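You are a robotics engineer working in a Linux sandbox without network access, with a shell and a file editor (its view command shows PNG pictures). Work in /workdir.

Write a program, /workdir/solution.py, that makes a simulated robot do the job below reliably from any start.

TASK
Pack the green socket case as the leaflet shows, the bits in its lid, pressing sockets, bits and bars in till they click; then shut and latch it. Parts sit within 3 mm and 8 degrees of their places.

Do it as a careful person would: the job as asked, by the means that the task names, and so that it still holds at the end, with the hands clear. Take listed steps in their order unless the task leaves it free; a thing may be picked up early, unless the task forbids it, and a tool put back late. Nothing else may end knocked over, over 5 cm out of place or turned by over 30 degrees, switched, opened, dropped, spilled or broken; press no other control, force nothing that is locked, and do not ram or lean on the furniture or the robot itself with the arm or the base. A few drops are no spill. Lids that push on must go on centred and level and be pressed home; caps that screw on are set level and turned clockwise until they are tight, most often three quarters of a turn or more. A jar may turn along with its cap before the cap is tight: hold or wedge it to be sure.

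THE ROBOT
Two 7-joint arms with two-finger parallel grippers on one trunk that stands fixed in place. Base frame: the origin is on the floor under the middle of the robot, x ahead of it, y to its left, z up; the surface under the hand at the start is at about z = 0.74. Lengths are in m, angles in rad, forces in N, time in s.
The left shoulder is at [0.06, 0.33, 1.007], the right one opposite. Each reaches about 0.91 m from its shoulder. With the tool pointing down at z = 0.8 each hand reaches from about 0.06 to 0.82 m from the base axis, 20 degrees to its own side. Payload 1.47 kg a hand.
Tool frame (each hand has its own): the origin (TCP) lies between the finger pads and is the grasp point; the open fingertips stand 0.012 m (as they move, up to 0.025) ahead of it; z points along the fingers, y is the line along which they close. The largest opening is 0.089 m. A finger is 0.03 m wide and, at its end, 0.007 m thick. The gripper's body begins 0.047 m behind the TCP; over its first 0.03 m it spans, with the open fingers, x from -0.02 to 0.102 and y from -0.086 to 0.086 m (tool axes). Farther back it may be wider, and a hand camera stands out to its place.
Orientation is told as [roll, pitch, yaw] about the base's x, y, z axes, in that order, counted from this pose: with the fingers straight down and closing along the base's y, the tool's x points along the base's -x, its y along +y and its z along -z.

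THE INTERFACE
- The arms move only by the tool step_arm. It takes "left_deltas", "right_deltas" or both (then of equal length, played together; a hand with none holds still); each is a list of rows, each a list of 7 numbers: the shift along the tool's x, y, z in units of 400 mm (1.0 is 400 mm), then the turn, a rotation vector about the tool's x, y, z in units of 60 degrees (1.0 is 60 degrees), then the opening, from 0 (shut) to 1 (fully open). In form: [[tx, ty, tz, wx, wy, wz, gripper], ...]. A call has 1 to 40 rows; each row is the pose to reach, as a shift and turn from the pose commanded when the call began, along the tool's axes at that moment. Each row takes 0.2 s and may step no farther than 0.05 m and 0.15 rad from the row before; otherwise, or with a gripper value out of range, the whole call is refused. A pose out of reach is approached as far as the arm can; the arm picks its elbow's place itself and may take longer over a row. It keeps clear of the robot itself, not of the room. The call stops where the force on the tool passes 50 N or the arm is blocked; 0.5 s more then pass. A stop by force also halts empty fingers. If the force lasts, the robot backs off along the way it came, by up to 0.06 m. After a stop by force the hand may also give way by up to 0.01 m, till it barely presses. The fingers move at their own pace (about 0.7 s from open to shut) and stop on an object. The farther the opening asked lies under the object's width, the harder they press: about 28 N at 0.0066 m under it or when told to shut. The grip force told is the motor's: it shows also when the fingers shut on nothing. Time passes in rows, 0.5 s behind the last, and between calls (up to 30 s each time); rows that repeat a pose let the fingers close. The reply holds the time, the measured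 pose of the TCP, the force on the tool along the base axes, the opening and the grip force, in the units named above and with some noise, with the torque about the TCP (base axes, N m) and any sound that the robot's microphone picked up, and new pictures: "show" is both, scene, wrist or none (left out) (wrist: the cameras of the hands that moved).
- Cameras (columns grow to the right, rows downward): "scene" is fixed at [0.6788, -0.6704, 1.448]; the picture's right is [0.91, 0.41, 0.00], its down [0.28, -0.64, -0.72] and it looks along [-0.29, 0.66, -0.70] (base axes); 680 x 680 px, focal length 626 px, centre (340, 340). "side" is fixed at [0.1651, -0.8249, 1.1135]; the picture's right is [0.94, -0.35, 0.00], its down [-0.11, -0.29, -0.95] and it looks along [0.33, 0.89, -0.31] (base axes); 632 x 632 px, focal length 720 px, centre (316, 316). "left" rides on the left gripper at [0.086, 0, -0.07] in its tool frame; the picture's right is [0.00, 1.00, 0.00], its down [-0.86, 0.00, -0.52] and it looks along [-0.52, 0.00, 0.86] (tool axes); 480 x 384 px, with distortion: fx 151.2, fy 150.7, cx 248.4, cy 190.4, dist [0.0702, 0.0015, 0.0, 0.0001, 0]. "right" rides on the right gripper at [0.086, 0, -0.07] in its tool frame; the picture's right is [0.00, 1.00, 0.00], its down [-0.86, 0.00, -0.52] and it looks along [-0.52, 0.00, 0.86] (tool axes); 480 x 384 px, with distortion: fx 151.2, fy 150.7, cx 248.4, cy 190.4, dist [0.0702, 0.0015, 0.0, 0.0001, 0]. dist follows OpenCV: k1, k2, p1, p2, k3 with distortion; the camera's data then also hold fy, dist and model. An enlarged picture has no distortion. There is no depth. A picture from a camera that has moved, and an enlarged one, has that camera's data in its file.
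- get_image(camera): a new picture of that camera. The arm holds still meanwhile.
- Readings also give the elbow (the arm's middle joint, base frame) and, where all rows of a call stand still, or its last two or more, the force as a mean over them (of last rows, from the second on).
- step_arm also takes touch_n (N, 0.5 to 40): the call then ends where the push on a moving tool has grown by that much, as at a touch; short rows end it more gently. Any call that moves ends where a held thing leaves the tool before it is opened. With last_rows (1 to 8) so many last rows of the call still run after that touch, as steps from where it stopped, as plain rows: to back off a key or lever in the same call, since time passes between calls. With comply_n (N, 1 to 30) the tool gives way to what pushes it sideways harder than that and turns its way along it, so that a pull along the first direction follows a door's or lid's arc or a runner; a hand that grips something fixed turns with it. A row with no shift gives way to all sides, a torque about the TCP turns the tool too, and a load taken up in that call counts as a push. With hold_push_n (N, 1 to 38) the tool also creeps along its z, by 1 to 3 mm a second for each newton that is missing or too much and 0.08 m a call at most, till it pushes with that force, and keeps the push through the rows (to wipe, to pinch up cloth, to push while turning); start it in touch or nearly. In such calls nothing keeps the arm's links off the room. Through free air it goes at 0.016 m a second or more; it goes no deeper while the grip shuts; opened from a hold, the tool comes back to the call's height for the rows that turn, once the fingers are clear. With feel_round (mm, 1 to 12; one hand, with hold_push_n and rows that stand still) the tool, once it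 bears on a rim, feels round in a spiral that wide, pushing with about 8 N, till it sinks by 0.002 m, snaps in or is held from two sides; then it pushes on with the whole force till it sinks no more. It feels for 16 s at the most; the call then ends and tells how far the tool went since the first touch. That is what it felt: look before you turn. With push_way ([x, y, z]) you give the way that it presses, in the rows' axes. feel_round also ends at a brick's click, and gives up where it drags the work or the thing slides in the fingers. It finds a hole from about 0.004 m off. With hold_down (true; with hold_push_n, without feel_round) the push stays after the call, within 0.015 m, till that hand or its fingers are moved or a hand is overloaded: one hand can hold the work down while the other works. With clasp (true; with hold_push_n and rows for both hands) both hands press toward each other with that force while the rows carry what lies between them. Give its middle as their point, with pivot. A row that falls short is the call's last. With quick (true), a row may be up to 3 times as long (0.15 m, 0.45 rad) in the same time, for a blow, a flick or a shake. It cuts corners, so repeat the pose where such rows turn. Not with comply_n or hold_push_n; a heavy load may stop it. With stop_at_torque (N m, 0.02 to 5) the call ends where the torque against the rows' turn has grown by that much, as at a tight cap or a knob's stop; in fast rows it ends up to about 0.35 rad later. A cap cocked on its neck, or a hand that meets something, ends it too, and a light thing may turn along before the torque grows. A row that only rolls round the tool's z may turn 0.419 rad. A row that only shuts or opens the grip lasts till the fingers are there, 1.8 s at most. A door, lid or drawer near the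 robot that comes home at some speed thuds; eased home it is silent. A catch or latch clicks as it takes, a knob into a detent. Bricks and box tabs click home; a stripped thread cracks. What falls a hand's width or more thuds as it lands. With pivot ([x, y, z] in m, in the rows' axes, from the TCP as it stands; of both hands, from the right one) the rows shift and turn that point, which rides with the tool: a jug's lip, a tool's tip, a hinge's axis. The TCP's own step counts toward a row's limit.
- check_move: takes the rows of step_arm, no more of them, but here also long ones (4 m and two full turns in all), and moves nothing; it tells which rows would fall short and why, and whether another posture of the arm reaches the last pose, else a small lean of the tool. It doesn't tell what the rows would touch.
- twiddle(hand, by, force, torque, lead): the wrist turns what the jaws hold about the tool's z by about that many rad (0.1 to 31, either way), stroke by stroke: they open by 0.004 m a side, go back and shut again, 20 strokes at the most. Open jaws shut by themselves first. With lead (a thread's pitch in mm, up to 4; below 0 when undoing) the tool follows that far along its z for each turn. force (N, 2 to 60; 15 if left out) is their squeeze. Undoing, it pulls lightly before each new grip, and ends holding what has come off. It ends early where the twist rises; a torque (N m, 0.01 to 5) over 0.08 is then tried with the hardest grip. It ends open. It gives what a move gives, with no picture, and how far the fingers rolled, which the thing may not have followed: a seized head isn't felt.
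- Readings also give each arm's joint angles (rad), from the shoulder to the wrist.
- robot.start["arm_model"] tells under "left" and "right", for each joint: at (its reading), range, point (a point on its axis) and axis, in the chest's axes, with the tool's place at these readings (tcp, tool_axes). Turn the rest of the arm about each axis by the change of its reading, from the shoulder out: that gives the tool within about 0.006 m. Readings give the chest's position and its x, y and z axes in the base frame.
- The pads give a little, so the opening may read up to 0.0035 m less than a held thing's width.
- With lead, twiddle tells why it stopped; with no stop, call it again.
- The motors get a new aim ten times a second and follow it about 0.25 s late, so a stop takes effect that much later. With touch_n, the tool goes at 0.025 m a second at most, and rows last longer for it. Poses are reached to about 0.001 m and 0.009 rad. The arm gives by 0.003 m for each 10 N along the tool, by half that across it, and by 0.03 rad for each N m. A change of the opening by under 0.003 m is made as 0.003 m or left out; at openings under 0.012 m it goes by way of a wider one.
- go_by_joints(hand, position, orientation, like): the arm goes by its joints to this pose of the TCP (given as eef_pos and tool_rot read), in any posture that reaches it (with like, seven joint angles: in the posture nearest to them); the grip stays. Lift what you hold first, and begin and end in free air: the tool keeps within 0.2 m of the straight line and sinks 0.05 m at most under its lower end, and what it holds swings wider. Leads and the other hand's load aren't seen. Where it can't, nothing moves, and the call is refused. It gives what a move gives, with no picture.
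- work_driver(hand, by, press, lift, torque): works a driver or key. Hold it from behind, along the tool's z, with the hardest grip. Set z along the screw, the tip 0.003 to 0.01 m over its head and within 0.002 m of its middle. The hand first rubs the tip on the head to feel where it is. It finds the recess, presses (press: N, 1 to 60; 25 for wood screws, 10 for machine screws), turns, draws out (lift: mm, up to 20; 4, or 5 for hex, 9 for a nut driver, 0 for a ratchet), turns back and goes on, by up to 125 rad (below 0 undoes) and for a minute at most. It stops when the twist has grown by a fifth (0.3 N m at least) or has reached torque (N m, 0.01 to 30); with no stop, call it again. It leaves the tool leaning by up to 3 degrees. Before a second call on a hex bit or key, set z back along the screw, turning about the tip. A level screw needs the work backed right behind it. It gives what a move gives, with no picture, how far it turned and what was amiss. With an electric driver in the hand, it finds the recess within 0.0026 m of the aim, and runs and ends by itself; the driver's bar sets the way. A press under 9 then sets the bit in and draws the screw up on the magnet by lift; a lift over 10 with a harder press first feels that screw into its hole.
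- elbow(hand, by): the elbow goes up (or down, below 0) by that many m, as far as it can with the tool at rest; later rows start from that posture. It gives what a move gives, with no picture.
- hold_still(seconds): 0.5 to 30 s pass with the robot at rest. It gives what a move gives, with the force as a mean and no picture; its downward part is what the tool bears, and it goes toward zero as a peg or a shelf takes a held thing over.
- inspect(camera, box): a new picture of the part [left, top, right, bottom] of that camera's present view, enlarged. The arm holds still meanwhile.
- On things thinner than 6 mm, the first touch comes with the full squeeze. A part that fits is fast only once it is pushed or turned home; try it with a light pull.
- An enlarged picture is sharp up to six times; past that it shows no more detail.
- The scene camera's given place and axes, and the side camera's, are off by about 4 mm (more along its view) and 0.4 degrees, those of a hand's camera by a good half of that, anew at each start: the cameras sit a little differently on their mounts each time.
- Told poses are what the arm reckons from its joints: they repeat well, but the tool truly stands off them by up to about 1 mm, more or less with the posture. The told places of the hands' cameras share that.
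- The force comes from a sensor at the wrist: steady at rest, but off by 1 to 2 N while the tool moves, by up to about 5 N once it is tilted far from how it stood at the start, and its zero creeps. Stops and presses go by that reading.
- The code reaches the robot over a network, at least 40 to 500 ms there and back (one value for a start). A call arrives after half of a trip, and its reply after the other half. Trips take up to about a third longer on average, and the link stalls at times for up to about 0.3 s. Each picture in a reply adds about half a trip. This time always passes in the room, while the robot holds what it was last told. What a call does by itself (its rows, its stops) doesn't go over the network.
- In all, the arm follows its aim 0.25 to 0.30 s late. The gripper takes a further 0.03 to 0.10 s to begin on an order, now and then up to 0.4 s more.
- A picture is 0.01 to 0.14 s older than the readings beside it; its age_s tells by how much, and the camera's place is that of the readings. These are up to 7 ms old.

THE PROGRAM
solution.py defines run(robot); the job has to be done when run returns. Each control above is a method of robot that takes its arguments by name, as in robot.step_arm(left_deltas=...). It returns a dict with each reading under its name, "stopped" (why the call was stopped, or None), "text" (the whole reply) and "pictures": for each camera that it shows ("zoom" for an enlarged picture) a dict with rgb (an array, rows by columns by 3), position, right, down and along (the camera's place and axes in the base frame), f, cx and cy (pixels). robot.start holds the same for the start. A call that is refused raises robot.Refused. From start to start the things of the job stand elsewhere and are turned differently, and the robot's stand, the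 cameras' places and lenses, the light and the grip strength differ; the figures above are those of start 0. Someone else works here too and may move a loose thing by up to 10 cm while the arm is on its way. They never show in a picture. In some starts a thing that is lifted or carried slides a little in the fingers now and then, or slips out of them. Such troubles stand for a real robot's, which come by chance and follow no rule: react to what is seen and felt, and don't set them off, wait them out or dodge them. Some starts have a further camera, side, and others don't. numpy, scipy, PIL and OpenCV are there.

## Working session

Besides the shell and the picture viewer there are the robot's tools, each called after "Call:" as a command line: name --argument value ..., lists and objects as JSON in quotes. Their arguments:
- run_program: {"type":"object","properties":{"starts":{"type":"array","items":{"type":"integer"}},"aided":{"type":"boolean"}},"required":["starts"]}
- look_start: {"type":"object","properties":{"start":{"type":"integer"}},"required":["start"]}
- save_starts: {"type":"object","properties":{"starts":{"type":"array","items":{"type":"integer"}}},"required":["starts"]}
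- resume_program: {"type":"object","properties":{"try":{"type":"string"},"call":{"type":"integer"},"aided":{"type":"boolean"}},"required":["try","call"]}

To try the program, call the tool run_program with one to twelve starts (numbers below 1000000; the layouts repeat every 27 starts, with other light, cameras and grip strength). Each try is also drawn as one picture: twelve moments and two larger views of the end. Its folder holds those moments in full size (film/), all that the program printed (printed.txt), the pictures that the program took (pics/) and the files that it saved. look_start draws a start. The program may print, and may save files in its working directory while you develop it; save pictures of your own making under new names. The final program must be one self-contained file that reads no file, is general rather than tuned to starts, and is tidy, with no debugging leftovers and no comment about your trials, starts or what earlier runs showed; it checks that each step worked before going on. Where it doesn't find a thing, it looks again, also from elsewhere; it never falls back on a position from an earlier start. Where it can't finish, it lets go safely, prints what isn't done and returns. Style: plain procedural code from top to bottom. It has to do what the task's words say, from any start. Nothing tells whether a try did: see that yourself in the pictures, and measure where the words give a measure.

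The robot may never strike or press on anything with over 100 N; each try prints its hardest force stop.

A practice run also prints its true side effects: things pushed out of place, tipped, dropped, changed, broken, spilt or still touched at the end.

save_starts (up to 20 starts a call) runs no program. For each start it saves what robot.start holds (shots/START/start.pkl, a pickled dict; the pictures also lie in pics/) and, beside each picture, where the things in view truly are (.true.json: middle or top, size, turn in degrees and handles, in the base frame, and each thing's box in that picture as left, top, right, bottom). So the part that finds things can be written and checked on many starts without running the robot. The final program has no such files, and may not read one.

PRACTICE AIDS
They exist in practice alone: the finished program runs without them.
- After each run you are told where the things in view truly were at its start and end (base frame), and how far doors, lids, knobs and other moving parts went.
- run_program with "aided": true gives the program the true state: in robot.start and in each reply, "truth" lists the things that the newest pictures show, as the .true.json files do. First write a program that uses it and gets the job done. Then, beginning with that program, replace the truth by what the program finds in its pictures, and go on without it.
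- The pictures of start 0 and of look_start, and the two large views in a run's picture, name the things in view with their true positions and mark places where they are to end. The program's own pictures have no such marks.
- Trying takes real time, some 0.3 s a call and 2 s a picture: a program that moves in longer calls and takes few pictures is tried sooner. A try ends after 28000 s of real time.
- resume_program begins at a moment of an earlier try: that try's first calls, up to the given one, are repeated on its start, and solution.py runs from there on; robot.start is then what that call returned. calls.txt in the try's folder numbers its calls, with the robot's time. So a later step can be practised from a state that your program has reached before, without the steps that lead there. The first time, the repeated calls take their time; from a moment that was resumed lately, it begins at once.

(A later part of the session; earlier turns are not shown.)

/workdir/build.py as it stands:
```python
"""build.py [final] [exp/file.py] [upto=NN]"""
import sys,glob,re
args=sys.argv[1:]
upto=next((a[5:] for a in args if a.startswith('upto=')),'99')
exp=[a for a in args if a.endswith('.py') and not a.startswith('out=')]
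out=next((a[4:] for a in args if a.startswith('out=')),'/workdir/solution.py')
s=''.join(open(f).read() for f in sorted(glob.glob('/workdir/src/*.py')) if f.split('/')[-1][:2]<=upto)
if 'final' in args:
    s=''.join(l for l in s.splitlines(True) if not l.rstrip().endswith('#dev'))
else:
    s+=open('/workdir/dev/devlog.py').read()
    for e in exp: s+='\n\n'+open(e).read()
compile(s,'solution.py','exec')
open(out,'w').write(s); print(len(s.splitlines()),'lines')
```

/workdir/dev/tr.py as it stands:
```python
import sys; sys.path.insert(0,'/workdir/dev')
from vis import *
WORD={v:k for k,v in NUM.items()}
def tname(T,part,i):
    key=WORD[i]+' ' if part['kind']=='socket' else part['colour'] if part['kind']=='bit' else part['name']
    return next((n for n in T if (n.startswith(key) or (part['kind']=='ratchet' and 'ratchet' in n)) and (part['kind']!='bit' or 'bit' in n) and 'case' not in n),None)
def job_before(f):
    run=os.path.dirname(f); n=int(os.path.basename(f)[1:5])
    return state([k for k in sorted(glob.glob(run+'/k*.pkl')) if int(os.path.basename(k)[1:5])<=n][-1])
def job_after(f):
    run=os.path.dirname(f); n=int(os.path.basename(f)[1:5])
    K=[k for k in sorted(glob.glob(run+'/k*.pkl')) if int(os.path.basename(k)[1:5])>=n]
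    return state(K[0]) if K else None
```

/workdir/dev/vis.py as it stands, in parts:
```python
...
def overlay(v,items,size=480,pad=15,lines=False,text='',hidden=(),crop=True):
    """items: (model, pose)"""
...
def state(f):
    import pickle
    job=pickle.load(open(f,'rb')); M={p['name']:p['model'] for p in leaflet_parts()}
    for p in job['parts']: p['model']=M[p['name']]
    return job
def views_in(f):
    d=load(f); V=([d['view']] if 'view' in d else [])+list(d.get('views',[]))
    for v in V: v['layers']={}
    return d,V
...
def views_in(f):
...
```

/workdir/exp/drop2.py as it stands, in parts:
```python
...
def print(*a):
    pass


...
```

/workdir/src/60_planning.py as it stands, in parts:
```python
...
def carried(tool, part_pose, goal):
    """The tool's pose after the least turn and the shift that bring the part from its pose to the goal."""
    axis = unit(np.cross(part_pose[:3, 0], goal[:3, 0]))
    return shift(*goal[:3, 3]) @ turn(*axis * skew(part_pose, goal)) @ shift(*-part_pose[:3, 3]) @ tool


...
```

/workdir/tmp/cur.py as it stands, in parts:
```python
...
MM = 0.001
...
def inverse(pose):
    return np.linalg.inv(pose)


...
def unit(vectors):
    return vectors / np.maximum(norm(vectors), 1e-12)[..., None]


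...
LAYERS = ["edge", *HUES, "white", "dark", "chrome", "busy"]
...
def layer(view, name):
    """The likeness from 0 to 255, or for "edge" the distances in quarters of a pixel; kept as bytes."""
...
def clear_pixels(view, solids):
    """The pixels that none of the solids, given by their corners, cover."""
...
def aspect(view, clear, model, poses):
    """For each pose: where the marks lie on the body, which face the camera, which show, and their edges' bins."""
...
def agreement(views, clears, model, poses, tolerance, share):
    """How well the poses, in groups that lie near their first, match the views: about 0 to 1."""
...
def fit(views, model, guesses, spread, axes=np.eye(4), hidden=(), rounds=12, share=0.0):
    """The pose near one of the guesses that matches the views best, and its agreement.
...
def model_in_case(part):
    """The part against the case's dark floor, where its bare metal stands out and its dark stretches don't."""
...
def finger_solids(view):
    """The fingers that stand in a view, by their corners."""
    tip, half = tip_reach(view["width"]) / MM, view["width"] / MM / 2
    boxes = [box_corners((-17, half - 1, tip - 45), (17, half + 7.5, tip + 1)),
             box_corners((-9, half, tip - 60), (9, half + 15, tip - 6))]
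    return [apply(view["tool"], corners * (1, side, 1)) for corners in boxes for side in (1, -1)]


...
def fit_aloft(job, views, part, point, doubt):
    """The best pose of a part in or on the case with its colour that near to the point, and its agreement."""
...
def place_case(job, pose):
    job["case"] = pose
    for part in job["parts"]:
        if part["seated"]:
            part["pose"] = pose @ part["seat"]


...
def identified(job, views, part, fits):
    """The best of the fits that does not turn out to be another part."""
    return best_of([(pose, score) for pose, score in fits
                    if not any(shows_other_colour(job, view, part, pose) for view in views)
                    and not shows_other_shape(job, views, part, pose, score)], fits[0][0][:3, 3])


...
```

```bash
cd /workdir && cat src/75_seating.py src/80_closing.py src/90_main.py; cat exp/drop2.py
```

```text
# ---------------------------------------------------------------- seating parts in the case

# How far over its seat a part may first touch and still be in line with it.
FIRST_TOUCH = {"socket": 10.5 * MM, "bar": 9.5 * MM, "ratchet": 5.5 * MM, "bit": 3 * MM}


def fingertips(arm):
    return apply(arm["pose"], (0, 0, tip_reach(0)))


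def push_step(arm, direction, distance, correction):
    """The aim that pushes a little harder along the direction and takes the sideways part of the correction."""
    way = give(arm, direction) if -arm["force"] @ direction > 3 else direction
    return shift(*(distance * way + correction - direction * (correction @ direction))) @ arm["aim"]


def press_down(job, hand, most, lowest):
    """Press straight down from a touch till there is a click, the force is reached or the tool is that low."""
    arm = job[hand]
    touched = fingertips(arm)
    for _ in range(18):
        if job["clicked"] or arm["force"][2] > most or arm["pose"][2, 3] < lowest:
            break
        distance = 0.004 if arm["force"][2] < most / 3 else 0.0025
        if play(job, hand, [push_step(arm, -UP, distance, 0.7 * (touched - fingertips(arm)))]):
            break
    ease_off(job, hand)


def seat_spot(part):
    return part["seat"][:3, 3] * (1, 1, 0)


def line_up(job, hand, in_case, ahead):
    """Bring the held part just over its seat by sight. Returns the tool's pose with the part in the seat."""
    arm = job[hand]
    part = arm["part"]
    for _ in range(5):
        track_case(job, hand, seat_spot(part), 0.07 if part["length"] < 0.07 else 0.1)
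        sight_held(job, hand)
        goal = job["case"] @ in_case
        tool = carried(goal, goal @ arm["hold"], job["case"] @ shift(ahead) @ part["seat"])
        if gap(tool, goal)[0] > 0.012 or gap(tool, goal)[1] > 15 * DEG or wall_room(job, tool[None])[0] < 0.004:
            raise Setback(f"the {part['name']} has slid in the fingers")
        over = shift(z=0.018) @ tool
        if gap(over, arm["pose"])[0] < 0.004:
            return tool
        if norm((over - arm["pose"])[:2, 3]) > 0.015:
            travel(job, hand, over)
        else:
            settle(job, hand, over)
    raise Setback(f"the {part['name']} does not line up with its seat")


def touch_down(job, hand, tool, start):
    """Lower the held part from that height till it touches, anew if the arm has strayed. Returns how high it is."""
    arm = job[hand]
    for _ in range(4):
        settle(job, hand, shift(z=start) @ tool)
        feel(job, hand, shift(z=-0.002) @ tool, 3)
        strayed = (arm["pose"] - tool)[:3, 3]
        log("contact", arm["part"]["name"], fmt(job["case"][:3, :3].T @ strayed))  #dev
        if norm(strayed[:2]) < 0.7 * MM or strayed[2] < 0.007:
            break
    return strayed[2]


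def sits_on_peg(job, hand):
    """Whether the held socket stands upright over its peg."""
    arm = job[hand]
    track_case(job, hand, seat_spot(arm["part"]), 0.07)
    sight_held(job, hand)
    pose, seat = arm["pose"] @ arm["hold"], job["case"] @ arm["part"]["seat"]
    log("on peg", fmt(job["case"][:3, :3].T @ (pose - seat)[:3, 3]), "%.1f deg" % (skew(pose, seat) / DEG))  #dev
    return norm((pose - seat)[:2, 3]) < 0.003 and skew(pose, seat) < 10 * DEG


def lay_in(job, hand, goal):
    """Lay the held part into its seat, or start a socket on its peg, and let go."""
    arm = job[hand]
    part, in_case = arm["part"], inverse(job["case"]) @ goal
    travel(job, hand, goal)
    for attempt in range(3):
        tool = line_up(job, hand, in_case, (0.5 + attempt) * MM if part["kind"] == "bit" else 0)
        job["clicked"] = False
        is_in = touch_down(job, hand, tool, 0.012 if part["kind"] == "socket" else 0.015) < FIRST_TOUCH[part["kind"]]
        if is_in and part["kind"] == "socket":
            press_down(job, hand, 14, tool[2, 3] + 0.0048)
            is_in = job["clicked"] or sits_on_peg(job, hand)
        if is_in and part["kind"] == "bit" and not job["clicked"]:
            to_back_stop = -(2.5 + attempt) * MM * job["case"][:3, 0]
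            glide(job, hand, shift(*to_back_stop) @ arm["aim"], pace=0.001)
            ease_off(job, hand)
        if is_in:
            return release(job, hand, 0.003 if part["kind"] == "bar" else 0.002)
        glide(job, hand, shift(z=0.018) @ arm["aim"], pace=0.005)
    raise Setback(f"the {part['name']} does not go into its seat")


def lean_on_peg(job, hand, socket):
    """How far the top of a socket that stands loosely on its peg lies off the peg's line."""
    foot = job["case"] @ shift(*seat_spot(socket)[:2], 0.012)
    view = photograph(job, hand, part_solid(socket, job["case"] @ socket["seat"], 22))
    leaning = [foot @ turn(*lean) @ turn(y=-90 * DEG) @ shift(0.014)
               for angle in (0.1, 0.3, 0.5) for lean in ring(0, angle, 8)]
    pose, score = fit([view], socket["model"], leaning, (1, 1, 0.7, 4, 4, 0), hidden=finger_solids(view), rounds=16)
    log("lean", fmt(pose[:2, 0], 1 / DEG, 0), "%.2f" % score)  #dev
    dump(job, "lean", view=view, name=socket["name"], pose=pose, score=score)  #dev
    if score < 0.45:
        socket["pose"] = None
        raise Setback(f"the {socket['name']} has fallen off its peg")
    return (apply(pose, (socket["length"] / 2, 0, 0)) - foot[:3, 3])[:2]


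def feel_top(job, hand, part, along, up, aside=np.zeros(2)):
    """Set the shut fingertips on that spot of the part, and draw it over its place if it leans aside.
    Returns how far it stands over its place in the seat."""
    arm = job[hand]
    x, y = apply(job["case"] @ part["seat"], (along, 0, 0))[:2] + aside
    tool = tool_pose((x, y, TABLE + part["seat"][2, 3] + up + tip_reach(0)), yaw_and_lean(arm["aim"])[0])
    glide(job, hand, raised(arm["aim"], tool[2, 3] + 0.014), pace=0.015)
    glide(job, hand, shift(z=0.014) @ tool, pace=0.015)
    play(job, hand, [arm["aim"]], 0)
    if not feel(job, hand, shift(z=-0.005) @ tool, 4):
        raise Setback(f"the {part['name']} is not under the fingers")
    if norm(aside) > 0.003:
        bearing_down = shift(z=-0.003) @ arm["aim"]
        follow(job, hand, [bearing_down] * 3 + line(bearing_down, shift(*-aside) @ bearing_down, 0.0015))
    log("top at", fmt(arm["pose"][2, 3] - tool[2, 3]))  #dev
    return arm["pose"][2, 3] - tool[2, 3]


def press_socket(job, hand, socket):
    """Press the socket down its peg with the fingertips till it clicks, each time that it stands straight."""
    for _ in range(5):
        if job["clicked"]:
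            break
        height = feel_top(job, hand, socket, 0, socket["length"] / 2, lean_on_peg(job, hand, socket))
        if height < 0.007 or height < 0.0105 and norm(lean_on_peg(job, hand, socket)) < 0.003:
            press_down(job, hand, 40, job[hand]["pose"][2, 3] - height - 0.005)
    return job["clicked"]


def press_into_clips(job, hand, part):
    """Press a bit or bar down with the fingertips till it clicks, unless it lies too high to be in line."""
    end = part["length"] / 2
    places = [(-0.016, 0.0086)] if part["kind"] == "bit" else [(0, 0.006), (0.012 - end, 0.0085), (end - 0.02, 0.006)]
    for along, up in places:
        height = 0 if job["clicked"] else feel_top(job, hand, part, along, up)
        if job["clicked"] or height > 0.005:
            break
        press_down(job, hand, 40, job[hand]["pose"][2, 3] - height - 0.005)
    return job["clicked"]


def rub_home(job, hand, ratchet):
    """Rub the ratchet's head round with the fingertips till it has sunk into its ring; tells whether it has."""
    for widest in (0.003, 0.004, 0.005, 0.006, None):
        height = feel_top(job, hand, ratchet, -0.0855, 0.013)
        if height < 0.0022 or widest is None:
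            return height < 0.0022
        bearing_down = shift(z=-0.0025) @ job[hand]["aim"]
        spiral = [aside for radius in np.arange(0.001, widest + 1e-4, 0.001) for aside in ring(0, radius, 8)]
        play(job, hand, [shift(*aside) @ bearing_down for aside in [(0, 0), *spiral, (0, 0)]])


def lies_in_seat(job, hand, part):
    """Whether the part is seen to lie in its seat."""
    track_case(job, hand, seat_spot(part), 0.1)
    seat = job["case"] @ part["seat"]
    view = photograph(job, hand, part_solid(part, seat, 12))
    pose, score = fit([view], part["model"], [seat] * 12, (2, 2, 0.7, 0.7, 0.7, 1.5), hidden=finger_solids(view))
    log("seated", part["name"], fmt((inverse(job["case"]) @ pose - part["seat"])[:3, 3]), "%.1f deg %.2f" % (skew(pose, seat) / DEG, score))  #dev
    dump(job, "seated", view=view, name=part["name"], pose=pose, score=score)  #dev
    return score > 0.45 and gap(pose, seat)[0] < 0.003 and skew(pose, seat) < 3 * DEG


def seat_part(job, hand, goal):
    """Lay the held part into its seat and press it home; the ratchet only lies there."""
    part = job[hand]["part"]
    lay_in(job, hand, goal)
    part["pose"] = job["case"] @ part["seat"]
    bring_home = {"socket": press_socket, "ratchet": rub_home}.get(part["kind"], press_into_clips)
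    part["seated"] = bring_home(job, hand, part)
    rise(job, hand)
    log("=====", part["name"], "clicked", part["seated"])  #dev
    if not part["seated"]:
        raise Setback(f"the {part['name']} has not gone home")


# ---------------------------------------------------------------- shutting and latching the case

def on_flap(case, lid, fold, point):
    """A point of the latch flap, in mm from its pivot, with the lid swung and the flap folded up by these degrees."""
    pivot = case @ shift(0.078, 0, 0.027) @ turn(y=-lid * DEG) @ shift(0.158, 0, -0.0045)
    return apply(pivot @ turn(y=-fold * DEG), np.multiply(point, MM))


def lid_strokes(case, yaw, pitch, first_roll):
    """Tool poses that fold the flap up in two strokes, swing the lid over by it, and lower the lid on one finger."""
    def tool(point, roll, opening, depth, aside):
        depth = (depth - 11 * np.sin(abs(pitch) * DEG)) / np.cos(pitch * DEG)
        stance = tool_pose((aside * MM, 0, 0), yaw * DEG, (0, pitch * DEG))
        return moved_to(case, point) @ turn(y=-roll * DEG) @ stance @ shift(z=depth * MM - tip_reach(opening * MM))

    folds = [(20, -5), (20, 0), *[(fold, 2) for fold in range(20, 51, 5)], (50, -6), (30, -1),
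             *[(fold, 0) for fold in range(35, 76, 5)]]
    fold_up = [tool(on_flap(case, 0, fold, (27.5, 0, -5.5)), first_roll, 48, 13 - 0.4 * first_roll, -24 - press)
               for fold, press in folds]
    rolls = [(lid, np.interp(lid, (30, 140), (first_roll, 52))) for lid in range(0, 141, 4)]
    swing_over = [tool(on_flap(case, lid, min(78, 93 + roll - lid), (25, 0, 0)), roll, 10, 10, 0)
                  for lid, roll in rolls]
    lower = [tool(on_flap(case, lid, -3, (25, 0, 4.5)), 52, 22, 10, 11)
             for lid in [*range(140, 174, 2), *np.arange(174, 182, 0.5)]]
    return fold_up, swing_over, lower


def lid_stance(job, case):
    """The hand and the stance with which the lid is shut most easily, and the cost."""
    options = []
    for stance in itertools.product((90, -90), (0, 20, -20, 35, -35), (0, 6, 12)):
        poses = np.array([pose for poses in lid_strokes(case, *stance) for pose in poses[::6]])
        room = clearance(room_blocks(job), poses, gripper_balls(0.048)).min()
        for hand in HANDS:
            cost = strain(room, reach(job, hand, poses).min(), 0.005) + abs(stance[1]) / 20 + stance[2] / 12
            options.append((cost, hand, stance))
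    return min(options)


def lid_in_reach(job, case):
    return lid_stance(job, case)[0] < 5


def clips_in_reach(job, case):
    clips = [np.array([case @ tool_pose((0.158, y * MM, 0.036), yaw) for y in BIT_CLIPS]) for yaw in (0, np.pi)]
    usable = [(reach(job, hand, tools) > 0.15) & (wall_room(job, tools) > 0.015) for hand in HANDS for tools in clips]
    return np.any(usable, axis=0).all()


def clear_way(job, distance):
    """Put aside the loose parts that lie where the case is to be drawn."""
    swept = [block(job["case"], (-80 - distance / MM, -140, 0), (-76, 140, 40))]
    for part in job["parts"] * 3:
        pose = part["pose"]
        if pose is None or is_aloft(part, pose):
            continue
        if distance_to(swept, part_balls(part, pose)[:, :3]).min() < part["width"] / 2:
            put_aside(job, part, swept)


def draw_case(job, suits):
    """If the case does not stand so that it suits the next step, draw it nearer by the wall at its hinge."""
    farthest = min(job["case"][0, 3] - job["room"]["cloth"][0][0] - 0.06, 0.13)
    distance = next((step for step in np.arange(0, farthest, 0.011) if suits(job, job["case"] @ shift(-step))), 0)
    if distance > 0:
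        clear_way(job, distance)
        hand, behind_wall = hand_by(job, job["case"]), tool_pose((0.107, 0, 0.017 + tip_reach(0.08)), 0)
        log("--- draw", distance)  #dev
        for _ in range(2):
            travel(job, hand, job["case"] @ behind_wall, 0.08)
            track_case(job, hand, (0.107, 0, 0), 0.1)
        tool = job["case"] @ behind_wall
        settle(job, hand, shift(z=0.025) @ tool)
        if feel(job, hand, tool, 5):
            raise Setback("the fingers met something in the lid")
        feel(job, hand, tool @ shift(distance + 0.01), 25)
        ease_off(job, hand)
        glide(job, hand, job[hand]["aim"] @ shift(-0.003))
        place_case(job, shift(*(job[hand]["pose"] - tool)[:2, 3]) @ job["case"])
        rise(job, hand)
        track_case(job, hand, (0.107, 0, 0), 0.1)


def make_room(job, part):
    """Draw the case nearer if its lid is in the way or a clip is out of reach; free a part that is hemmed in."""
    def leaves_room(job, case):
        return any(grip["cost"] < 4 for grip in usable_grips({**job, "case": case}, part, part["pose"], 0.002))

    if apply(inverse(job["case"]), part["pose"][:3, 3])[0] > 0.225 and not is_aloft(part, part["pose"]):
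        draw_case(job, leaves_room)
    if part["kind"] == "bit":
        draw_case(job, clips_in_reach)
    if not usable_grips(job, part, part["pose"], 0.7 * MM):
        work_free(job, part)


def sight_shut_case(job, hand):
    """Measure the shut case from above."""
    park(job, other(hand))
    yaw = heading(job["case"][:, 0]) + side_of(hand) * 90 * DEG
    fly(job, hand, camera_over(job[hand], job["case"][:3, 3], 0.19, yaw), 0.06)
    views = [photograph(job, hand, ring(apply(job["case"], (0, y, 0.054)), 0.11)) for y in (0.07, -0.07)]
    dump(job, "shut", views=views, case=job["case"], truth=job["robot"].truth)  #dev
    case = find_shut_case(views)
    if case is None:
        raise Setback("the shut case is not in view")
    job["case"], job["shut"] = case, True


def shut_lid(job):
    """Swing the lid over by its latch flap and ease it down."""
    cost, hand, stance = lid_stance(job, job["case"])
    if np.isinf(cost):
        raise Setback("the latch flap is out of reach")
    arm = job[hand]
    log("--- lid", hand, stance)  #dev
    park(job, other(hand))
    for _ in range(2):
        travel(job, hand, lid_strokes(job["case"], *stance)[0][0], 0.048)
        track_case(job, hand, (0.18, 0, 0), 0.1)
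    fold_up, swing_over, lower = lid_strokes(job["case"], *stance)
    settle(job, hand, shift(z=0.03) @ fold_up[0])
    if feel(job, hand, fold_up[0], 5):
        raise Setback("the fingers met something beside the latch flap")
    follow(job, hand, fold_up)
    glide(job, hand, swing_over[0], pace=0.01)
    for poses in ([arm["aim"]], swing_over[:6], swing_over[6:18], swing_over[18:]):
        follow(job, hand, poses, 0)
        if not 0.002 < arm["width"] < 0.02:
            raise Setback("the latch flap is not between the fingers")
    play(job, hand, [arm["aim"]], 0.014)
    glide(job, hand, lower[0], 0.022, 0.002)
    play(job, hand, lower, touch_n=12)
    glide(job, hand, arm["aim"] @ shift(z=-0.03), pace=0.005)
    glide(job, hand, raised(arm["aim"], TABLE + 0.13), pace=0.02)
    sight_shut_case(job, hand)


def latch_strokes(case, roll):
    """Tool poses that fold the flap down, the pose from which it is pressed, and the one that backs the case."""
    def shut_fingers(tip, pitch):
        return moved_to(case, tip) @ turn(x=roll * DEG) @ turn(y=pitch * DEG) @ DOWN @ shift(z=-tip_reach(0))

    fold_down = [shut_fingers(on_flap(case, 180, fold, (19.5, 0, -5)), -8) @ shift(0.012, 0, 0.004)
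                 for fold in range(-25, 86, 5)]
    before = shut_fingers(apply(case, (-0.108, 0, 0.002 + 0.006 * np.sin(abs(roll) * DEG))), 0)
    behind = case @ tool_pose((0.091, 0, 0.01 + tip_reach(0.06)), np.pi)
    return fold_down, before, behind


def latch_stance(job):
    """The hand that presses the latch, and how far it rolls to its own side to keep clear of the other arm."""
    options = []
    for hand, lean in itertools.product(HANDS, (0, 15, 30)):
        fold_down, before, behind = latch_strokes(job["case"], -lean * side_of(hand))
        tools = {hand: np.array([raised(fold_down[0], TABLE + 0.13), before]), other(hand): behind[None]}
        slacks = [reach(job, each, poses).min() for each, poses in tools.items()]
        spines = [arm_line(job[each], poses) for each, poses in tools.items()]
        apart = norm(spines[0][:, None] - spines[1]).min()
        options.append((min(*slacks, 6 * (apart - 0.12), 0.3) - lean / 1000, hand, -lean * side_of(hand)))
    log("latch options", options)  #dev
    return max(options)[1:]


def step_both(job, goals):
    """Move both hands at once. Returns why they stopped, or None."""
    reply = job["robot"].step_arm(**{hand + "_deltas": [row_to(job[hand], goals[hand])] * 2 for hand in HANDS})
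    note_readings(job, reply)
    listen(job, reply)
    for hand in HANDS:
        job[hand]["aim"] = job[hand]["pose"] if reply["stopped"] else goals[hand]
        log_move(job, hand, reply, 2, {})  #dev
    return reply["stopped"]


def latch(job):
    """Fold the flap down and press it onto its catch, with the other hand behind the case."""
    front, roll = latch_stance(job)
    back = other(front)
    fold_down, before, behind = latch_strokes(job["case"], roll)
    inward = {front: job["case"][:3, 0], back: -job["case"][:3, 0]}
    log("--- latch", front)  #dev
    park(job, front)
    clear_of_case = shift(*-0.016 * inward[back]) @ behind
    travel(job, back, raised(clear_of_case, TABLE + 0.12), 0.06)
    if feel(job, back, clear_of_case, 5) or not feel(job, back, shift(*0.005 * inward[back]) @ behind, 2.5):
        raise Setback("the back of the case is not where it was seen")
    log("back at", fmt(apply(inverse(job["case"]), job[back]["pose"][:3, 3])))  #dev
    travel(job, front, raised(fold_down[0], TABLE + 0.12), 0)
    job["clicked"] = False
    if feel(job, front, fold_down[0], 5):
        raise Setback("the fingers met something over the latch flap")
    play(job, front, fold_down, touch_n=15)
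    glide(job, front, shift(*-0.008 * inward[front]) @ job[front]["aim"], pace=0.005)
    feel(job, front, shift(*-0.004 * inward[front]) @ before, 5)
    for _ in range(24):
        if job["clicked"] or norm(job[front]["force"]) > 42:
            break
        steps = {hand: 0.002 if hand == front or norm(job[front]["force"]) > 5 else 0 for hand in HANDS}
        goals = {hand: push_step(job[hand], inward[hand], steps[hand], 0.15 * MM * job[hand]["force"])
                 for hand in HANDS}
        if step_both(job, goals):
            break
    job["latched"] = job["clicked"]
    step_both(job, {hand: moved_to(job[hand]["aim"], job[hand]["pose"][:3, 3] - 0.01 * inward[hand]) for hand in HANDS})
    for hand in (back, front):
        glide(job, hand, raised(job[hand]["aim"], TABLE + 0.13), pace=0.015)
    park(job, front)
    log("===== latch clicked", job["latched"])  #dev
    if not job["latched"]:
        raise Setback("the latch has not clicked")


# ---------------------------------------------------------------- the job

def begin(robot):
    start = robot.start
    chest = shift(*start["chest position"])
    chest[:3, :3] = np.transpose(start["chest axes"])
    job = {"robot": robot, "parts": leaflet_parts(), "surveys": 0, "stale": True, "clicked": False,
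           "shut": False, "latched": False}
    for hand in HANDS:
        job[hand] = {"chest": chest, "part": None, "parked": False, "mount_error": np.zeros(3), "mount errors": [],
                     "model": {key: np.array(value, float) for key, value in start["arm_model"][hand].items()}}
    note_readings(job, start)
    for hand in HANDS:
        arm, lens = job[hand], start["pictures"][hand]
        arm.update(aim=arm["pose"], opening=min(arm["width"], FULL_OPENING), lens=lens, cast=colour_cast(lens),
                   mount=inverse(arm["pose"]) @ camera_pose(lens))
    return job


def pack(job, part):
    """Bring one part into its seat, looking again after each setback."""
    setbacks, part["not at"], part["failed grips"], part["drags"] = 0, [], [], []
    for _ in range(24):
        if part["seated"] or setbacks == 7:
            break
        checkpoint(job)  #dev
        try:
            if job["stale"] or part["pose"] is None:
                survey(job)
                if part["pose"] is None or part["score"] < 0.55:
                    search_case(job, part)
            if part["pose"] is None:
                raise Setback(f"the {part['name']} is not in view")
            make_room(job, part)
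            way = next_move(job, part)
            log("--- move", part["name"], way["hand"], fmt(yaw_and_lean(way["tool"])[1], 1 / DEG, 0), "cost %.1f room %.1f open %.0f/%.0f" % (way["cost"], way["room"] / MM, way["opening"] / MM, way["width"] / MM), "seat" if way["rest"] is None else fmt(way["rest"][:3, 3]))  #dev
            if take(job, part, way):
                if way["rest"] is None:
                    seat_part(job, way["hand"], way["goal"])
                else:
                    put_down(job, way["hand"], way)
        except (Setback, job["robot"].Refused) as setback:
            print(f"Setback with the {part['name']}: {setback}")
            log("!!!!!", setback)  #dev
            setbacks += 1
            for hand in HANDS:
                free_hand(job, hand)


def check_packing(job):
    """Look whether the ratchet, which no clip holds, still lies in its seat."""
    ratchet, hand = the_ratchet(job), hand_by(job, job["case"])
    fly(job, hand, camera_over(job[hand], apply(job["case"], (0.01, 0, 0)), 0.15, heading(job["case"][:, 0])), 0.08)
    [lies_in_seat(job, hand, part) for part in job["parts"]]  #dev
    if not lies_in_seat(job, hand, ratchet):
        ratchet["seated"], ratchet["pose"] = False, None
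        pack(job, ratchet)
    if not ratchet["seated"]:
        raise Setback("the ratchet has left its seat")


def close_case(job):
    """Shut and latch the case, looking again after each setback."""
    for _ in range(7):
        if job["latched"]:
            break
        checkpoint(job)  #dev
        try:
            if job["stale"]:
                survey(job)
            if job["shut"]:
                sight_shut_case(job, other(latch_stance(job)[0]))
            else:
                check_packing(job)
                draw_case(job, lid_in_reach)
                shut_lid(job)
            checkpoint(job)  #dev
            latch(job)
        except (Setback, job["robot"].Refused) as setback:
            print(f"Setback with the lid: {setback}")
            log("!!!!!", setback)  #dev
            job["stale"] = True
            for hand in HANDS:
                back_away(job, hand)


def run(robot):
    robot = Counting(robot)  #dev
    job = begin(robot)
    for part in job["parts"] * 3:
        pack(job, part)
    if all(part["seated"] for part in job["parts"]):
        close_case(job)
    for hand in HANDS:
        try:
            park(job, hand)
        except (Setback, robot.Refused) as setback:
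            print(f"The {hand} hand is lifted but not parked: {setback}")
    left_out = [part["name"] for part in job["parts"] if not part["seated"]]
    if left_out:
        print("Not done: the case is still open, and these are not packed:", ", ".join(left_out))
    elif not job["latched"]:
        print("Not done: the case is packed but not", "latched." if job["shut"] else "shut.")
    else:
        print("The case is packed, shut and latched.")


real_seat_part = seat_part
DROP = np.random.default_rng(int(time.time() * 1e6) % 10000019)


def seat_part(job, hand, goal):
    arm = job[hand]
    part = arm["part"]
    mode = part.pop("drop", None)
    if not mode:
        return real_seat_part(job, hand, goal)
    ways = [pose for pose in line(arm["aim"], raised(goal), 0.005) if off_case(job["case"], pose[:3, 3]) < 0]
    spot = ways[DROP.integers(len(ways))]
    for _ in range(20 if mode == "hard" else 0):
        x, y, yaw = HARD[part["kind"]][DROP.integers(len(HARD[part["kind"]]))]
        now = goal @ arm["hold"]
        want = apply(job["case"], (x * MM, y * MM, 0.055 if part["kind"] == "socket" else 0.047))
        twist = 0 if part["kind"] == "socket" else heading(job["case"][:, 0]) + yaw * DEG - heading(now[:, 0])
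        tool = shift(*want) @ turn(z=twist) @ shift(*-now[:3, 3]) @ goal
        if reach(job, hand, tool[None])[0] > 0.15 and wall_room(job, tool[None])[0] > 0.015:
            spot = tool
            break
    travel(job, hand, spot)
    glide(job, hand, spot, pace=0.015)
    held = inverse(job["case"]) @ arm["pose"] @ arm["hold"]
    log("DROP", mode, part["name"], fmt(held[:3, 3]), fmt(held[:3, 0], 1, 2))
    release(job, hand, 0.003)
    play(job, hand, [arm["aim"]] * 5)
    part["last at"] = arm["pose"][:3, 3]
    raise Setback("dropped")


def print(*a):
    pass


def run(robot):
    job = begin(Counting(robot))
    parts = job["parts"]
    for i, mode in [(DROP.integers(3, 8), "hard"), (9, "hard"), (11, "hard"), (12, "hard"), (13, "hard"), (14, "free"), (17, "hard")]:
        parts[i]["drop"] = mode
    for part in parts[:15] + parts[17:]:
        pack(job, part)
        log("RESULT", part["name"], part["seated"])


HARD = {'socket': [(113, -60, 57), (100, 116, -79), (98, -40, -12), (50, -91, 9), (-55, 115, 34), (206, 111, -23), (207, -115, -89)], 'bar': [(14, 34, 96), (111, 91, -74), (105, -60, 97), (96, 65, 52), (28, 77, -66), (63, 50, 92), (13, 107, -57)], 'bit': [(-24, -121, 0), (-24, -121, 0), (-24, -121, 0), (16, -32, 123), (103, -103, 82), (101, -87, -112), (10, 52, -130), (110, 12, 64), (-20, 13, 78), (12, -17, 123), (-37, 106, -41), (101, -19, 117), (-21, -63, 94), (-20, -13, 74), (-16, 41, -47), (-24, -85, 93), (-36, -119, -172), (28, 38, -75), (24, -103, 68), (17, 69, -115), (22, 104, -107), (20, -12, 114), (14, -16, 150), (0, -36, -173), (35, 94, 4), (101, 40, 83), (212, 91, -70), (103, 101, -71), (109, 16, -76), (99, 47, -115), (97, -100, 134), (23, 93, 77), (-28, -117, -100), (-31, 14, -122)]}
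```

```bash
cd /workdir && ls dev exp && cat dev/vis.py && cat dev/plans.py && ls runs/035_start1/d04[6-9]*search.pkl runs/035_start8/d06*search.pkl runs/035_start3/d04*search.pkl; ls runs/*/d*search.pkl | wc -l; df -h /workdir | tail -1
```

```text
dev:
allsurv.py
base0.py
brk.py
calls.sh
check.py
clips.py
devlog.py
dragstat.py
drops.py
drops.sh
ed.py
heldbar.py
key.sh
kk.sh
lg.sh
masks.py
mc.sh
mc_eval.py
mc_make.py
pick.py
plans.py
resurvey.py
rival.py
sb.sh
seats.py
selfd.py
show.py
socks.py
sv.py
tr.py
twist.py
util.py
vis.py
widths.py
ws.py

exp:
common.py
drop1.py
drop2.py
ins1.py
ins2.py
ins3.py
latch1.py
latch2.py
lid1.py
lid2.py
photo.py
rat1.py
res.py
short.py
survey0.py
tip1.py
tip2.py
import sys,subprocess; sys.path.insert(0,'/workdir/dev')
from util import *
subprocess.run([sys.executable,'/workdir/build.py','out=/workdir/tmp/sol.py'],stdout=subprocess.DEVNULL,check=True)
from sol import *
import sol
np.set_printoptions(precision=2,suppress=True,linewidth=200)
NUM=dict(ten=0,eleven=1,twelve=2,thirteen=3,fourteen=4,fifteen=5,seventeen=6,nineteen=7)
def survey_data(s,run='014'):
    d=loads(f'/workdir/runs/{run}_start{s}/*survey.pkl')[0]
    for k in ('views','fingers','close'):
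        for v in d[k]: v['layers']={}
    st=start(s); job={'left':{},'right':{}}; note_readings(job,st); d['cal']={}
    for h in HANDS:
        M0=inverse(job[h]['pose'])@camera_pose(st['pictures'][h]); V=[v for k in ('views','fingers','close') for v in d[k] if v['hand']==h]
        for v in V: v['tool']=v['camera']@inverse(M0)
        E=[-(inverse(v['tool'])@fit([v],finger_model(v['width']),[v['tool']]*4,(2.5,2.5,2.5,0,0,0),v['tool'])[0])[:3,3] for v in d['fingers'] if v['hand']==h and v['width']>.05]
        e=np.mean(E,0); d['cal'][h]=(M0,e)
        for v in V: v['camera']=shift(*v['tool'][:3,:3]@e)@v['camera']
    return d
def true_pose(t):
    n=t['name']
    if 'case' in n: return shift(*t['centre'][:2],.74)@turn(z=(t['yaw']+90)*DEG)@shift(.0015,-.0005)
    if 'bit' in n: return shift(*t['centre'])@turn(z=(t['yaw']-90)*DEG)
    if 'milli' in n and t['tilt']<45: return shift(*t['centre'])@turn(y=-np.pi/2)
    return shift(*t['centre'])@turn(z=t['yaw']*DEG)
def true_model(n):
    if 'case' in n: return case_model()
    if 'bit' in n: return bit_model(n.split()[0])
    if 'ratchet' in n: return ratchet_model()
    if 'bar' in n: return bar_model(150 if 'long' in n else 75)
    a,c,w=SOCKETS[NUM[n.split()[0]]]; return socket_model(a,c,w/2)
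def overlay(v,items,size=480,pad=15,lines=False,text='',hidden=(),crop=True):
    """items: (model, pose)"""
    P=[];M=[]
    for m,T in items:
        p,_,sh,b=aspect(v,clear_pixels(v,hidden),m,T[None]); P.append(project(v,apply(T,p[0]))[0][sh[0]]); M.append(m[sh[0]])
    P=np.vstack(P+[np.zeros((0,2))]); M=np.vstack(M+[np.zeros((0,12))])
    if len(P) and crop: c=(P.min(0)+P.max(0))/2; h=max(np.ptp(P[:,0])/2,np.ptp(P[:,1])/2*1.25)+pad
    else: c=np.array([240,192]); h=240
    k=size/2/h; A=np.array([[k,0,size/2-k*c[0]],[0,k,size*.4-k*c[1]]])
    im=(255*(v['rgb']/255.)**.75).astype(np.uint8)
    if lines: im[layer(v,'lines')]=(255,0,255)
    o=cv2.warpAffine(im,A,(size,int(size*.8)),flags=cv2.INTER_LINEAR)
    for p,m in zip(P@A[:,:2].T+A[:,2],M):
        if m[10]==0: cv2.circle(o,tuple(np.int32(p*16)),20,(0,255,0),-1,cv2.LINE_AA,4)
    cv2.putText(o,text,(3,14),0,.45,(0,0,0),3); cv2.putText(o,text,(3,14),0,.45,(255,255,0),1); return o

def old_view(f,cal):
    v=asview(load(f)); M0,e=cal[v['hand']]; v['tool']=v['camera']@inverse(M0); v['camera']=shift(*v['tool'][:3,:3]@e)@v['camera']; v['layers']={}; v['file']=f.split('/')[-1][:-4]; return v

def state(f):
    import pickle
    job=pickle.load(open(f,'rb')); M={p['name']:p['model'] for p in leaflet_parts()}
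    for p in job['parts']: p['model']=M[p['name']]
    return job
def views_in(f):
    d=load(f); V=([d['view']] if 'view' in d else [])+list(d.get('views',[]))
    for v in V: v['layers']={}
    return d,V
def true_case(s):
    T=truth(s); return true_pose(T['green socket case'] if isinstance(T,dict) else [x for x in T if 'case' in x['name']][0])

import os
_casts={}
def casts(run):
    if run not in _casts:
        f=[run+'/pics/000_%s.png'%h for h in HANDS]
        _casts[run]=[colour_cast({'rgb':np.ascontiguousarray(cv2.imread(x)[...,::-1])}) if os.path.exists(x) else np.float32([1.04,1,.91]) for x in f]
    return _casts[run]
_views_in=views_in
def views_in(f):
    d,V=_views_in(f); run=os.path.dirname(f)
    if V and 'cast' not in V[0]:
        j=pickle.load(open(sorted(glob.glob(run+'/k*.pkl'))[0],'rb'))
        for v in V:
            M=inverse(v['tool'])@v['camera']
            v['cast']=casts(run)[int(np.argmin([gap(M,j[h]['mount'])[1] for h in HANDS]))]
            if len(V)>=24 and V.index(v) if False else False: pass
        if len(V)>=24:
            for i,v in enumerate(V[:24]): v['cast']=casts(run)[i//12]
    return d,V
import sys,glob,pickle,re; sys.path.insert(0,'/workdir/tmp')
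from cur import *
seen={}
for d in sorted(glob.glob('/workdir/runs/0[23]*'),reverse=True):
    s=int(d.split('start')[1])%27; ks=sorted(glob.glob(d+'/k*.pkl'))
    if s in seen or len(ks)<3: continue
    j=pickle.load(open(ks[1],'rb'))
    if 'room' in j and 'case' in j: seen[s]=j
for s in sorted(seen)[int(sys.argv[1])::2]:
    job=seen[s]; out=[]
    for p in job['parts']:
        p['failed grips']=[]
        if p['pose'] is not None and (p['kind']!='socket' or p['pose'][0,3]<0.42):
            t=time.time()
            try: w=next_move(job,p); c=w['cost']
            except Setback: c=99
            if c>(6 if p['kind']=='socket' else 3): out.append('%s %s %.1f %.0fs'%(p['name'][:6],fmt(p['pose'][:2,3],n=0),c,time.time()-t))
        p['seated']=True; p['pose']=job['case']@p['seat']
    print(s,'; '.join(out),flush=True)
runs/035_start1/d0481_search.pkl
runs/035_start1/d0485_search.pkl
runs/035_start1/d0489_search.pkl
runs/035_start1/d0493_search.pkl
runs/035_start1/d0499_search.pkl
runs/035_start3/d0493_search.pkl
runs/035_start3/d0497_search.pkl
runs/035_start8/d0622_search.pkl
runs/035_start8/d0626_search.pkl
runs/035_start8/d0630_search.pkl
runs/035_start8/d0634_search.pkl
runs/035_start8/d0638_search.pkl
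runs/035_start8/d0644_search.pkl
runs/035_start8/d0648_search.pkl
runs/035_start8/d0654_search.pkl
runs/035_start8/d0660_search.pkl
runs/035_start8/d0664_search.pkl
runs/035_start8/d0670_search.pkl
runs/035_start8/d0676_search.pkl
runs/035_start8/d0682_search.pkl
runs/035_start8/d0686_search.pkl
runs/035_start8/d0692_search.pkl
runs/035_start8/d0696_search.pkl
889
/dev/vda        252G   25G   57G  30% /
```

```bash
cd /workdir && cat > dev/p5.py <<'EOF'
import sys; sys.path.insert(0,'/workdir/dev')
from vis import *
import re
def job_at(f):
    run=os.path.dirname(f); n=int(os.path.basename(f)[1:5])
    ks=[k for k in sorted(glob.glob(run+'/k*.pkl')) if int(os.path.basename(k)[1:5])<=n]
    job=state(ks[-1])
    for p in job['parts']: p.setdefault('drags',[])
    return job
if __name__=='__main__':
    out=[]
    for f in sys.argv[1:]:
        d,V=views_in(f); job=job_at(f); place_case(job,d['case'])
        part=[p for p in job['parts'] if p['name']==d['name']][0]
        t=time.time()
        pitch=max(0.062,0.6*part['length'])
        pose,score=identified(job,V,part,[fit_aloft(job,V,part,d['guess'][:3,3],0.62*pitch)])
        c=inverse(job['case'])@pose
        print(f[-30:],d['name'],'was %.2f now %.2f'%(d['score'],score),c[:3,3]/MM,c[:3,0],'%.0fs'%(time.time()-t),flush=True)
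        out+=[overlay(v,[(part['model'],pose)],400,60,text='%s %.2f'%(f[-22:-11],score)) for v in V]
    while len(out)%4: out.append(out[0]*0)
    cv2.imwrite('/workdir/tmp/s1.png',np.vstack([np.hstack(out[i:i+4]) for i in range(0,len(out),4)])[...,::-1])
EOF
timeout 500 python3 dev/p5.py runs/035_start1/d0481_search.pkl runs/035_start1/d0485_search.pkl runs/035_start8/d0622_search.pkl runs/035_start8/d0626_search.pkl runs/035_start3/d0493_search.pkl runs/035_start3/d0497_search.pkl
```

```text
ns/035_start1/d0481_search.pkl 19 mm socket was 0.43 now 0.43 [  58.26 -114.8    33.89] [ 0.06 -0.91 -0.4 ] 7s
ns/035_start1/d0485_search.pkl 19 mm socket was 0.48 now 0.48 [ 41.78 -77.72  43.21] [ 0.07 -0.01 -1.  ] 8s
ns/035_start8/d0622_search.pkl 19 mm socket was 0.49 now 0.49 [  56.54 -117.94   24.21] [ 0.06 -0.73 -0.68] 7s
ns/035_start8/d0626_search.pkl 19 mm socket was 0.44 now 0.44 [ 38.54 -77.56  44.67] [ 0.57  0.22 -0.8 ] 9s
ns/035_start3/d0493_search.pkl 19 mm socket was 0.58 now 0.58 [204.69 112.26  23.8 ] [ 0.12  0.2  -0.97] 9s
ns/035_start3/d0497_search.pkl 19 mm socket was 0.28 now 0.28 [201.99  95.4   38.05] [0.27 0.81 0.53] 7s
```

View /workdir/tmp/s1.png

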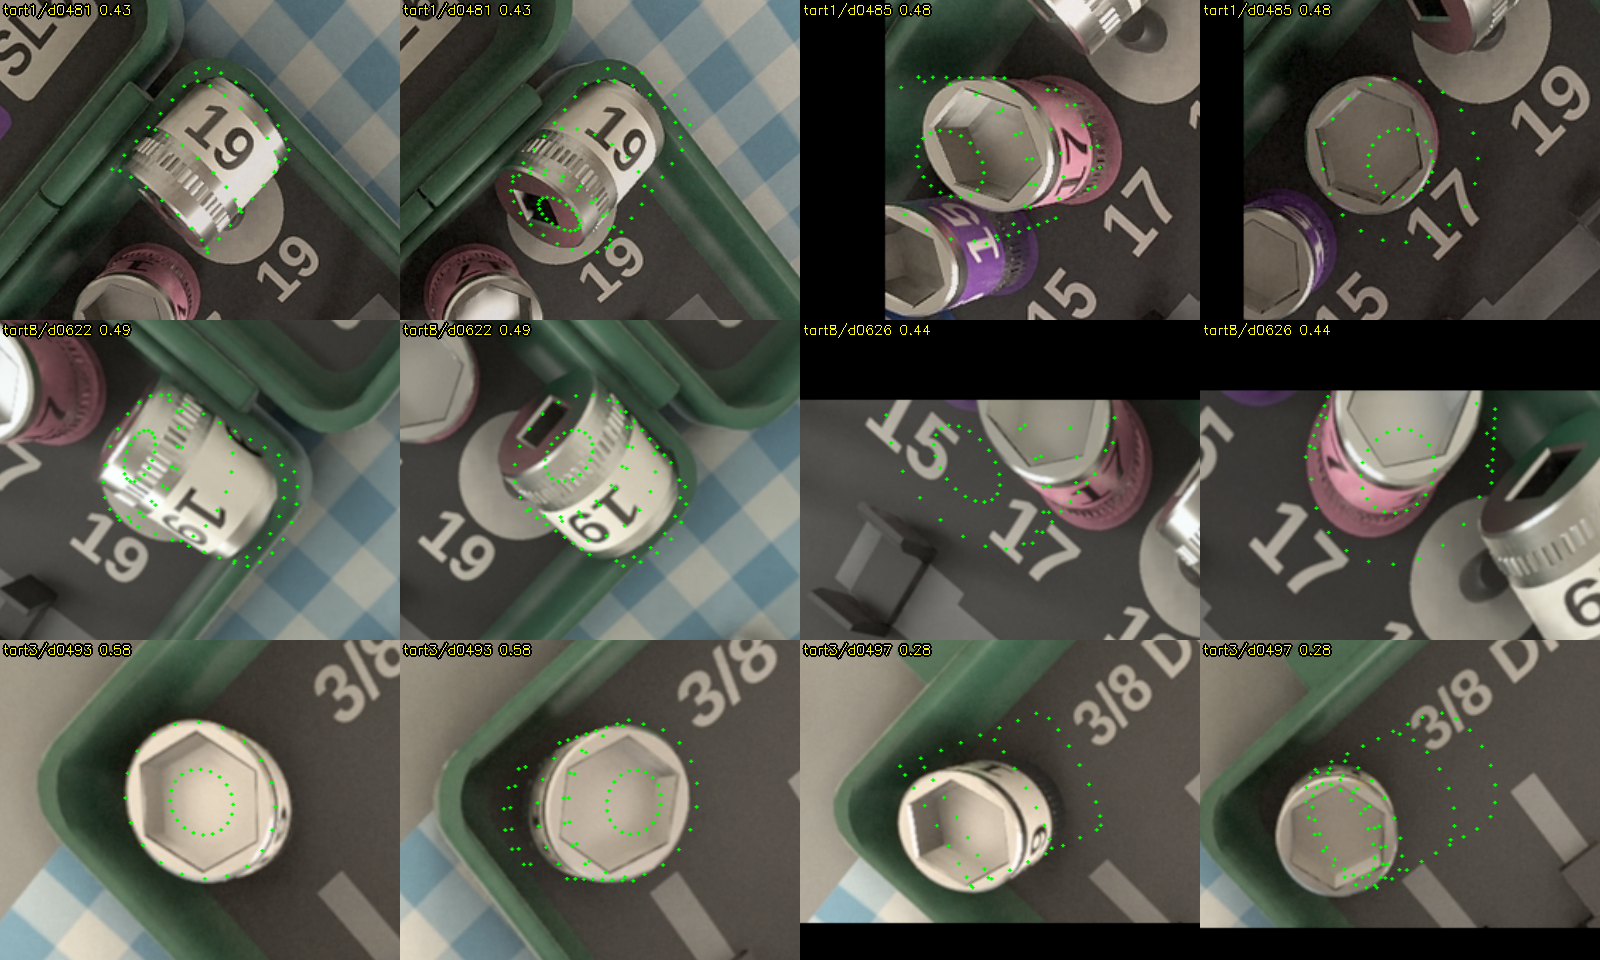

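```bash
cd /workdir && cat dev/brk.py; cat > dev/p5b.py <<'EOF'
import sys; sys.path.insert(0,'/workdir/dev')
from p5 import *
def terms(V,model,pose,hidden):
    # groups of consecutive equal weight/layer
    key=np.c_[model[:,10],model[:,11].round(6),np.abs(model[:,9])]
    cut=np.r_[0,np.nonzero(np.any(np.diff(key,axis=0)!=0,1))[0]+1,len(model)]
    cl=[clear_pixels(v,hidden) for v in V]; s=[]
    for a,b in zip(cut[:-1],cut[1:]):
        m=model[a:b].copy(); w=m[:,11].sum(); m[:,11]=abs(m[:,11])
        sh=np.any([aspect(v,c,m,pose[None])[2][0] for v,c in zip(V,cl)],0).mean()
        if sh>0: s.append('%s%+.1f:%.2f'%(LAYERS[int(m[0,10])][:3],w*sh,agreement(V,cl,m,pose[None,None],.3*MM,0)[0,0]))
    return ' '.join(s)
out=[]
for f,pos,ax in [('runs/035_start1/d0481_search.pkl',(56,-115,22),(0,-.85,-.5)),('runs/035_start8/d0622_search.pkl',(56,-115,22),(0,-.85,-.5)),('runs/035_start3/d0493_search.pkl',(206,111,20),(0,0.01,1))]:
    d,V=views_in(f); job=job_at(f); place_case(job,d['case']); part=job['parts'][7]
    g=np.eye(4); g[:3,0]=unit(np.array(ax,float)); g[:3,3]=np.multiply(pos,MM); g=job['case']@carried(np.eye(4),np.eye(4),g)
    m=part['model']; hid=[s for v in V for s in finger_solids(v)]
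    p,s=fit(V,m[m[:,10]==0],[g]*30,(2,2,2,5,5,5),hidden=hid)
    c=inverse(job['case'])@p; print(f,c[:3,3]/MM,c[:3,0],s)
    mc=model_in_case(part)
    print(' true',fit(V,mc,[p],(.2,.2,.2,.2,.2,.2),hidden=hid,share=.6)[1],terms(V,mc,p,hid)); print(' was ',d['score'],terms(V,mc,d['pose'],hid))
    out+=[overlay(v,[(m,p)],400,60,lines=True) for v in V]
    out+=[overlay({**v,'rgb':np.dstack([layer(v,'chrome'),layer(v,'white'),layer(v,'shell')])},[(m,p)],400,60) for v in V]
cv2.imwrite('/workdir/tmp/s1.png',np.vstack([np.hstack(out[i:i+4]) for i in range(0,len(out),4)])[...,::-1])
EOF
timeout 500 python3 dev/p5b.py
```

```text
"""brk.py RUN:call:name ... : score breakdown at the later sighted pose in the survey, and the match log"""
import sys,time; sys.path.insert(0,'/workdir/dev')
from tr import *
def breakdown(views,model,pose,hidden=()):
    out={}
    for v in views:
        clear=clear_pixels(v,hidden); pts,fac,shown,bins=aspect(v,clear,model,pose[None]); px,dep=project(v,apply(pose,pts[0])); idx=pixel_index(v,px)
        for i in np.nonzero(shown[0])[0]:
            L=LAYERS[int(model[i,10])]; val=layer(v,L).ravel()
            m=1/(1+(val[idx[i]+clear.size*bins[0,i]]/4/(0.7+0.3e-3*v['f']/dep[i]))**2) if L=='edge' else val[idx[i]]/255
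            k=('+' if model[i,11]>0 else '-')+L; a=out.setdefault(k,[0,0]); a[0]+=m*abs(model[i,11]); a[1]+=abs(model[i,11])
    return ' '.join('%s %.2f(%.1f)'%(k,a/b,b) for k,(a,b) in out.items())
if __name__=='__main__':
  L=[]; sol.log=lambda *a: L.append(' '.join(map(str,a)))
  for a in sys.argv[1:]:
    run,c,name=a.split(':'); f=sorted(glob.glob(f'/workdir/runs/*{run}/d{int(c):04d}_survey.pkl'))[-1]; L.clear()
    d,V=views_in(f); job=job_before(f)
    if 'room' not in job: job['room']=find_room(V[:24])
    for p in job['parts']: p.setdefault('last at',None); p['not at']=[]
    place_case(job,find_case(job,V[:24])); p=next(p for p in job['parts'] if name in p['name'])
    s=next(e['pose'] for e in (pickle.load(open(g,'rb')) for g in sorted(glob.glob(os.path.dirname(f)+'/d*_sight.pkl')) if g>f) if e['name']==p['name'] and e['score']>.52)
    for g in views_of(V,s[:3,3],p['length']/2)[:2]:
        pose,sc=fit_on_table(job,g,p,colour_spot(p,s)); print(a,len(g),'%.2f'%sc,'off %.1f %.0f'%(gap(pose,s)[0]*1e3,skew(pose,s)/DEG),'cast',np.round(g[0]['cast'],2),breakdown(g,p['model'],pose))
    if os.environ.get('M'):
        find_parts(job,V); print(*[l[:300] for l in L if name in l],sep='\n')
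runs/035_start1/d0481_search.pkl [  58.26 -113.59   22.65] [-0.   -0.93 -0.36] 0.6924791059212718
 true 0.41217762431597776 edg+3.0:0.75 edg+1.8:0.66 whi+0.9:0.57 clo-2.0:0.00 she-2.0:0.00 edg+1.9:0.71 edg+0.7:0.62 chr+3.7:0.49 chr-7.0:0.27 chr-4.0:0.25
 was  0.43459662053779663 edg+3.0:0.46 edg+1.8:0.52 whi+0.9:0.78 clo-2.0:0.00 she-2.0:0.00 edg+1.9:0.37 edg+0.7:0.40 chr+3.3:0.74 chr-7.0:0.19 chr-4.0:0.00
runs/035_start8/d0622_search.pkl [  56.95 -113.42   23.37] [-0.03 -0.92 -0.38] 0.596117988898546
 true 0.3965615816553446 edg+3.0:0.67 edg+1.8:0.54 whi+0.9:0.68 clo-2.0:0.00 she-2.0:0.00 edg+1.9:0.52 edg+0.7:0.76 chr+3.7:0.55 chr-7.0:0.28 chr-4.0:0.16
 was  0.4863960390007885 edg+3.0:0.54 edg+1.6:0.38 whi+0.8:0.82 clo-2.0:0.00 she-2.0:0.00 edg+1.8:0.39 edg+0.7:0.21 chr+3.3:0.77 chr-7.0:0.09 chr-4.0:0.01
runs/035_start3/d0493_search.pkl [204.39 111.95  20.01] [-0.07 -0.11  0.99] 0.7489338514341868
 true 0.41780584265826287 edg+3.0:0.88 edg+0.9:0.69 whi+0.5:0.12 clo-2.0:0.00 she-2.0:0.00 edg+0.4:0.44 edg+1.5:0.71 edg+0.7:0.63 chr+2.2:0.68 chr-7.0:0.00 chr-4.0:0.49
 was  0.5836893588150666 edg+3.0:0.75 edg+1.2:0.59 whi+0.6:0.00 clo-2.0:0.00 she-2.0:0.00 edg+1.6:0.52 edg+0.7:0.09 chr+2.8:0.74 chr-7.0:0.00 chr-4.0:0.00
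```

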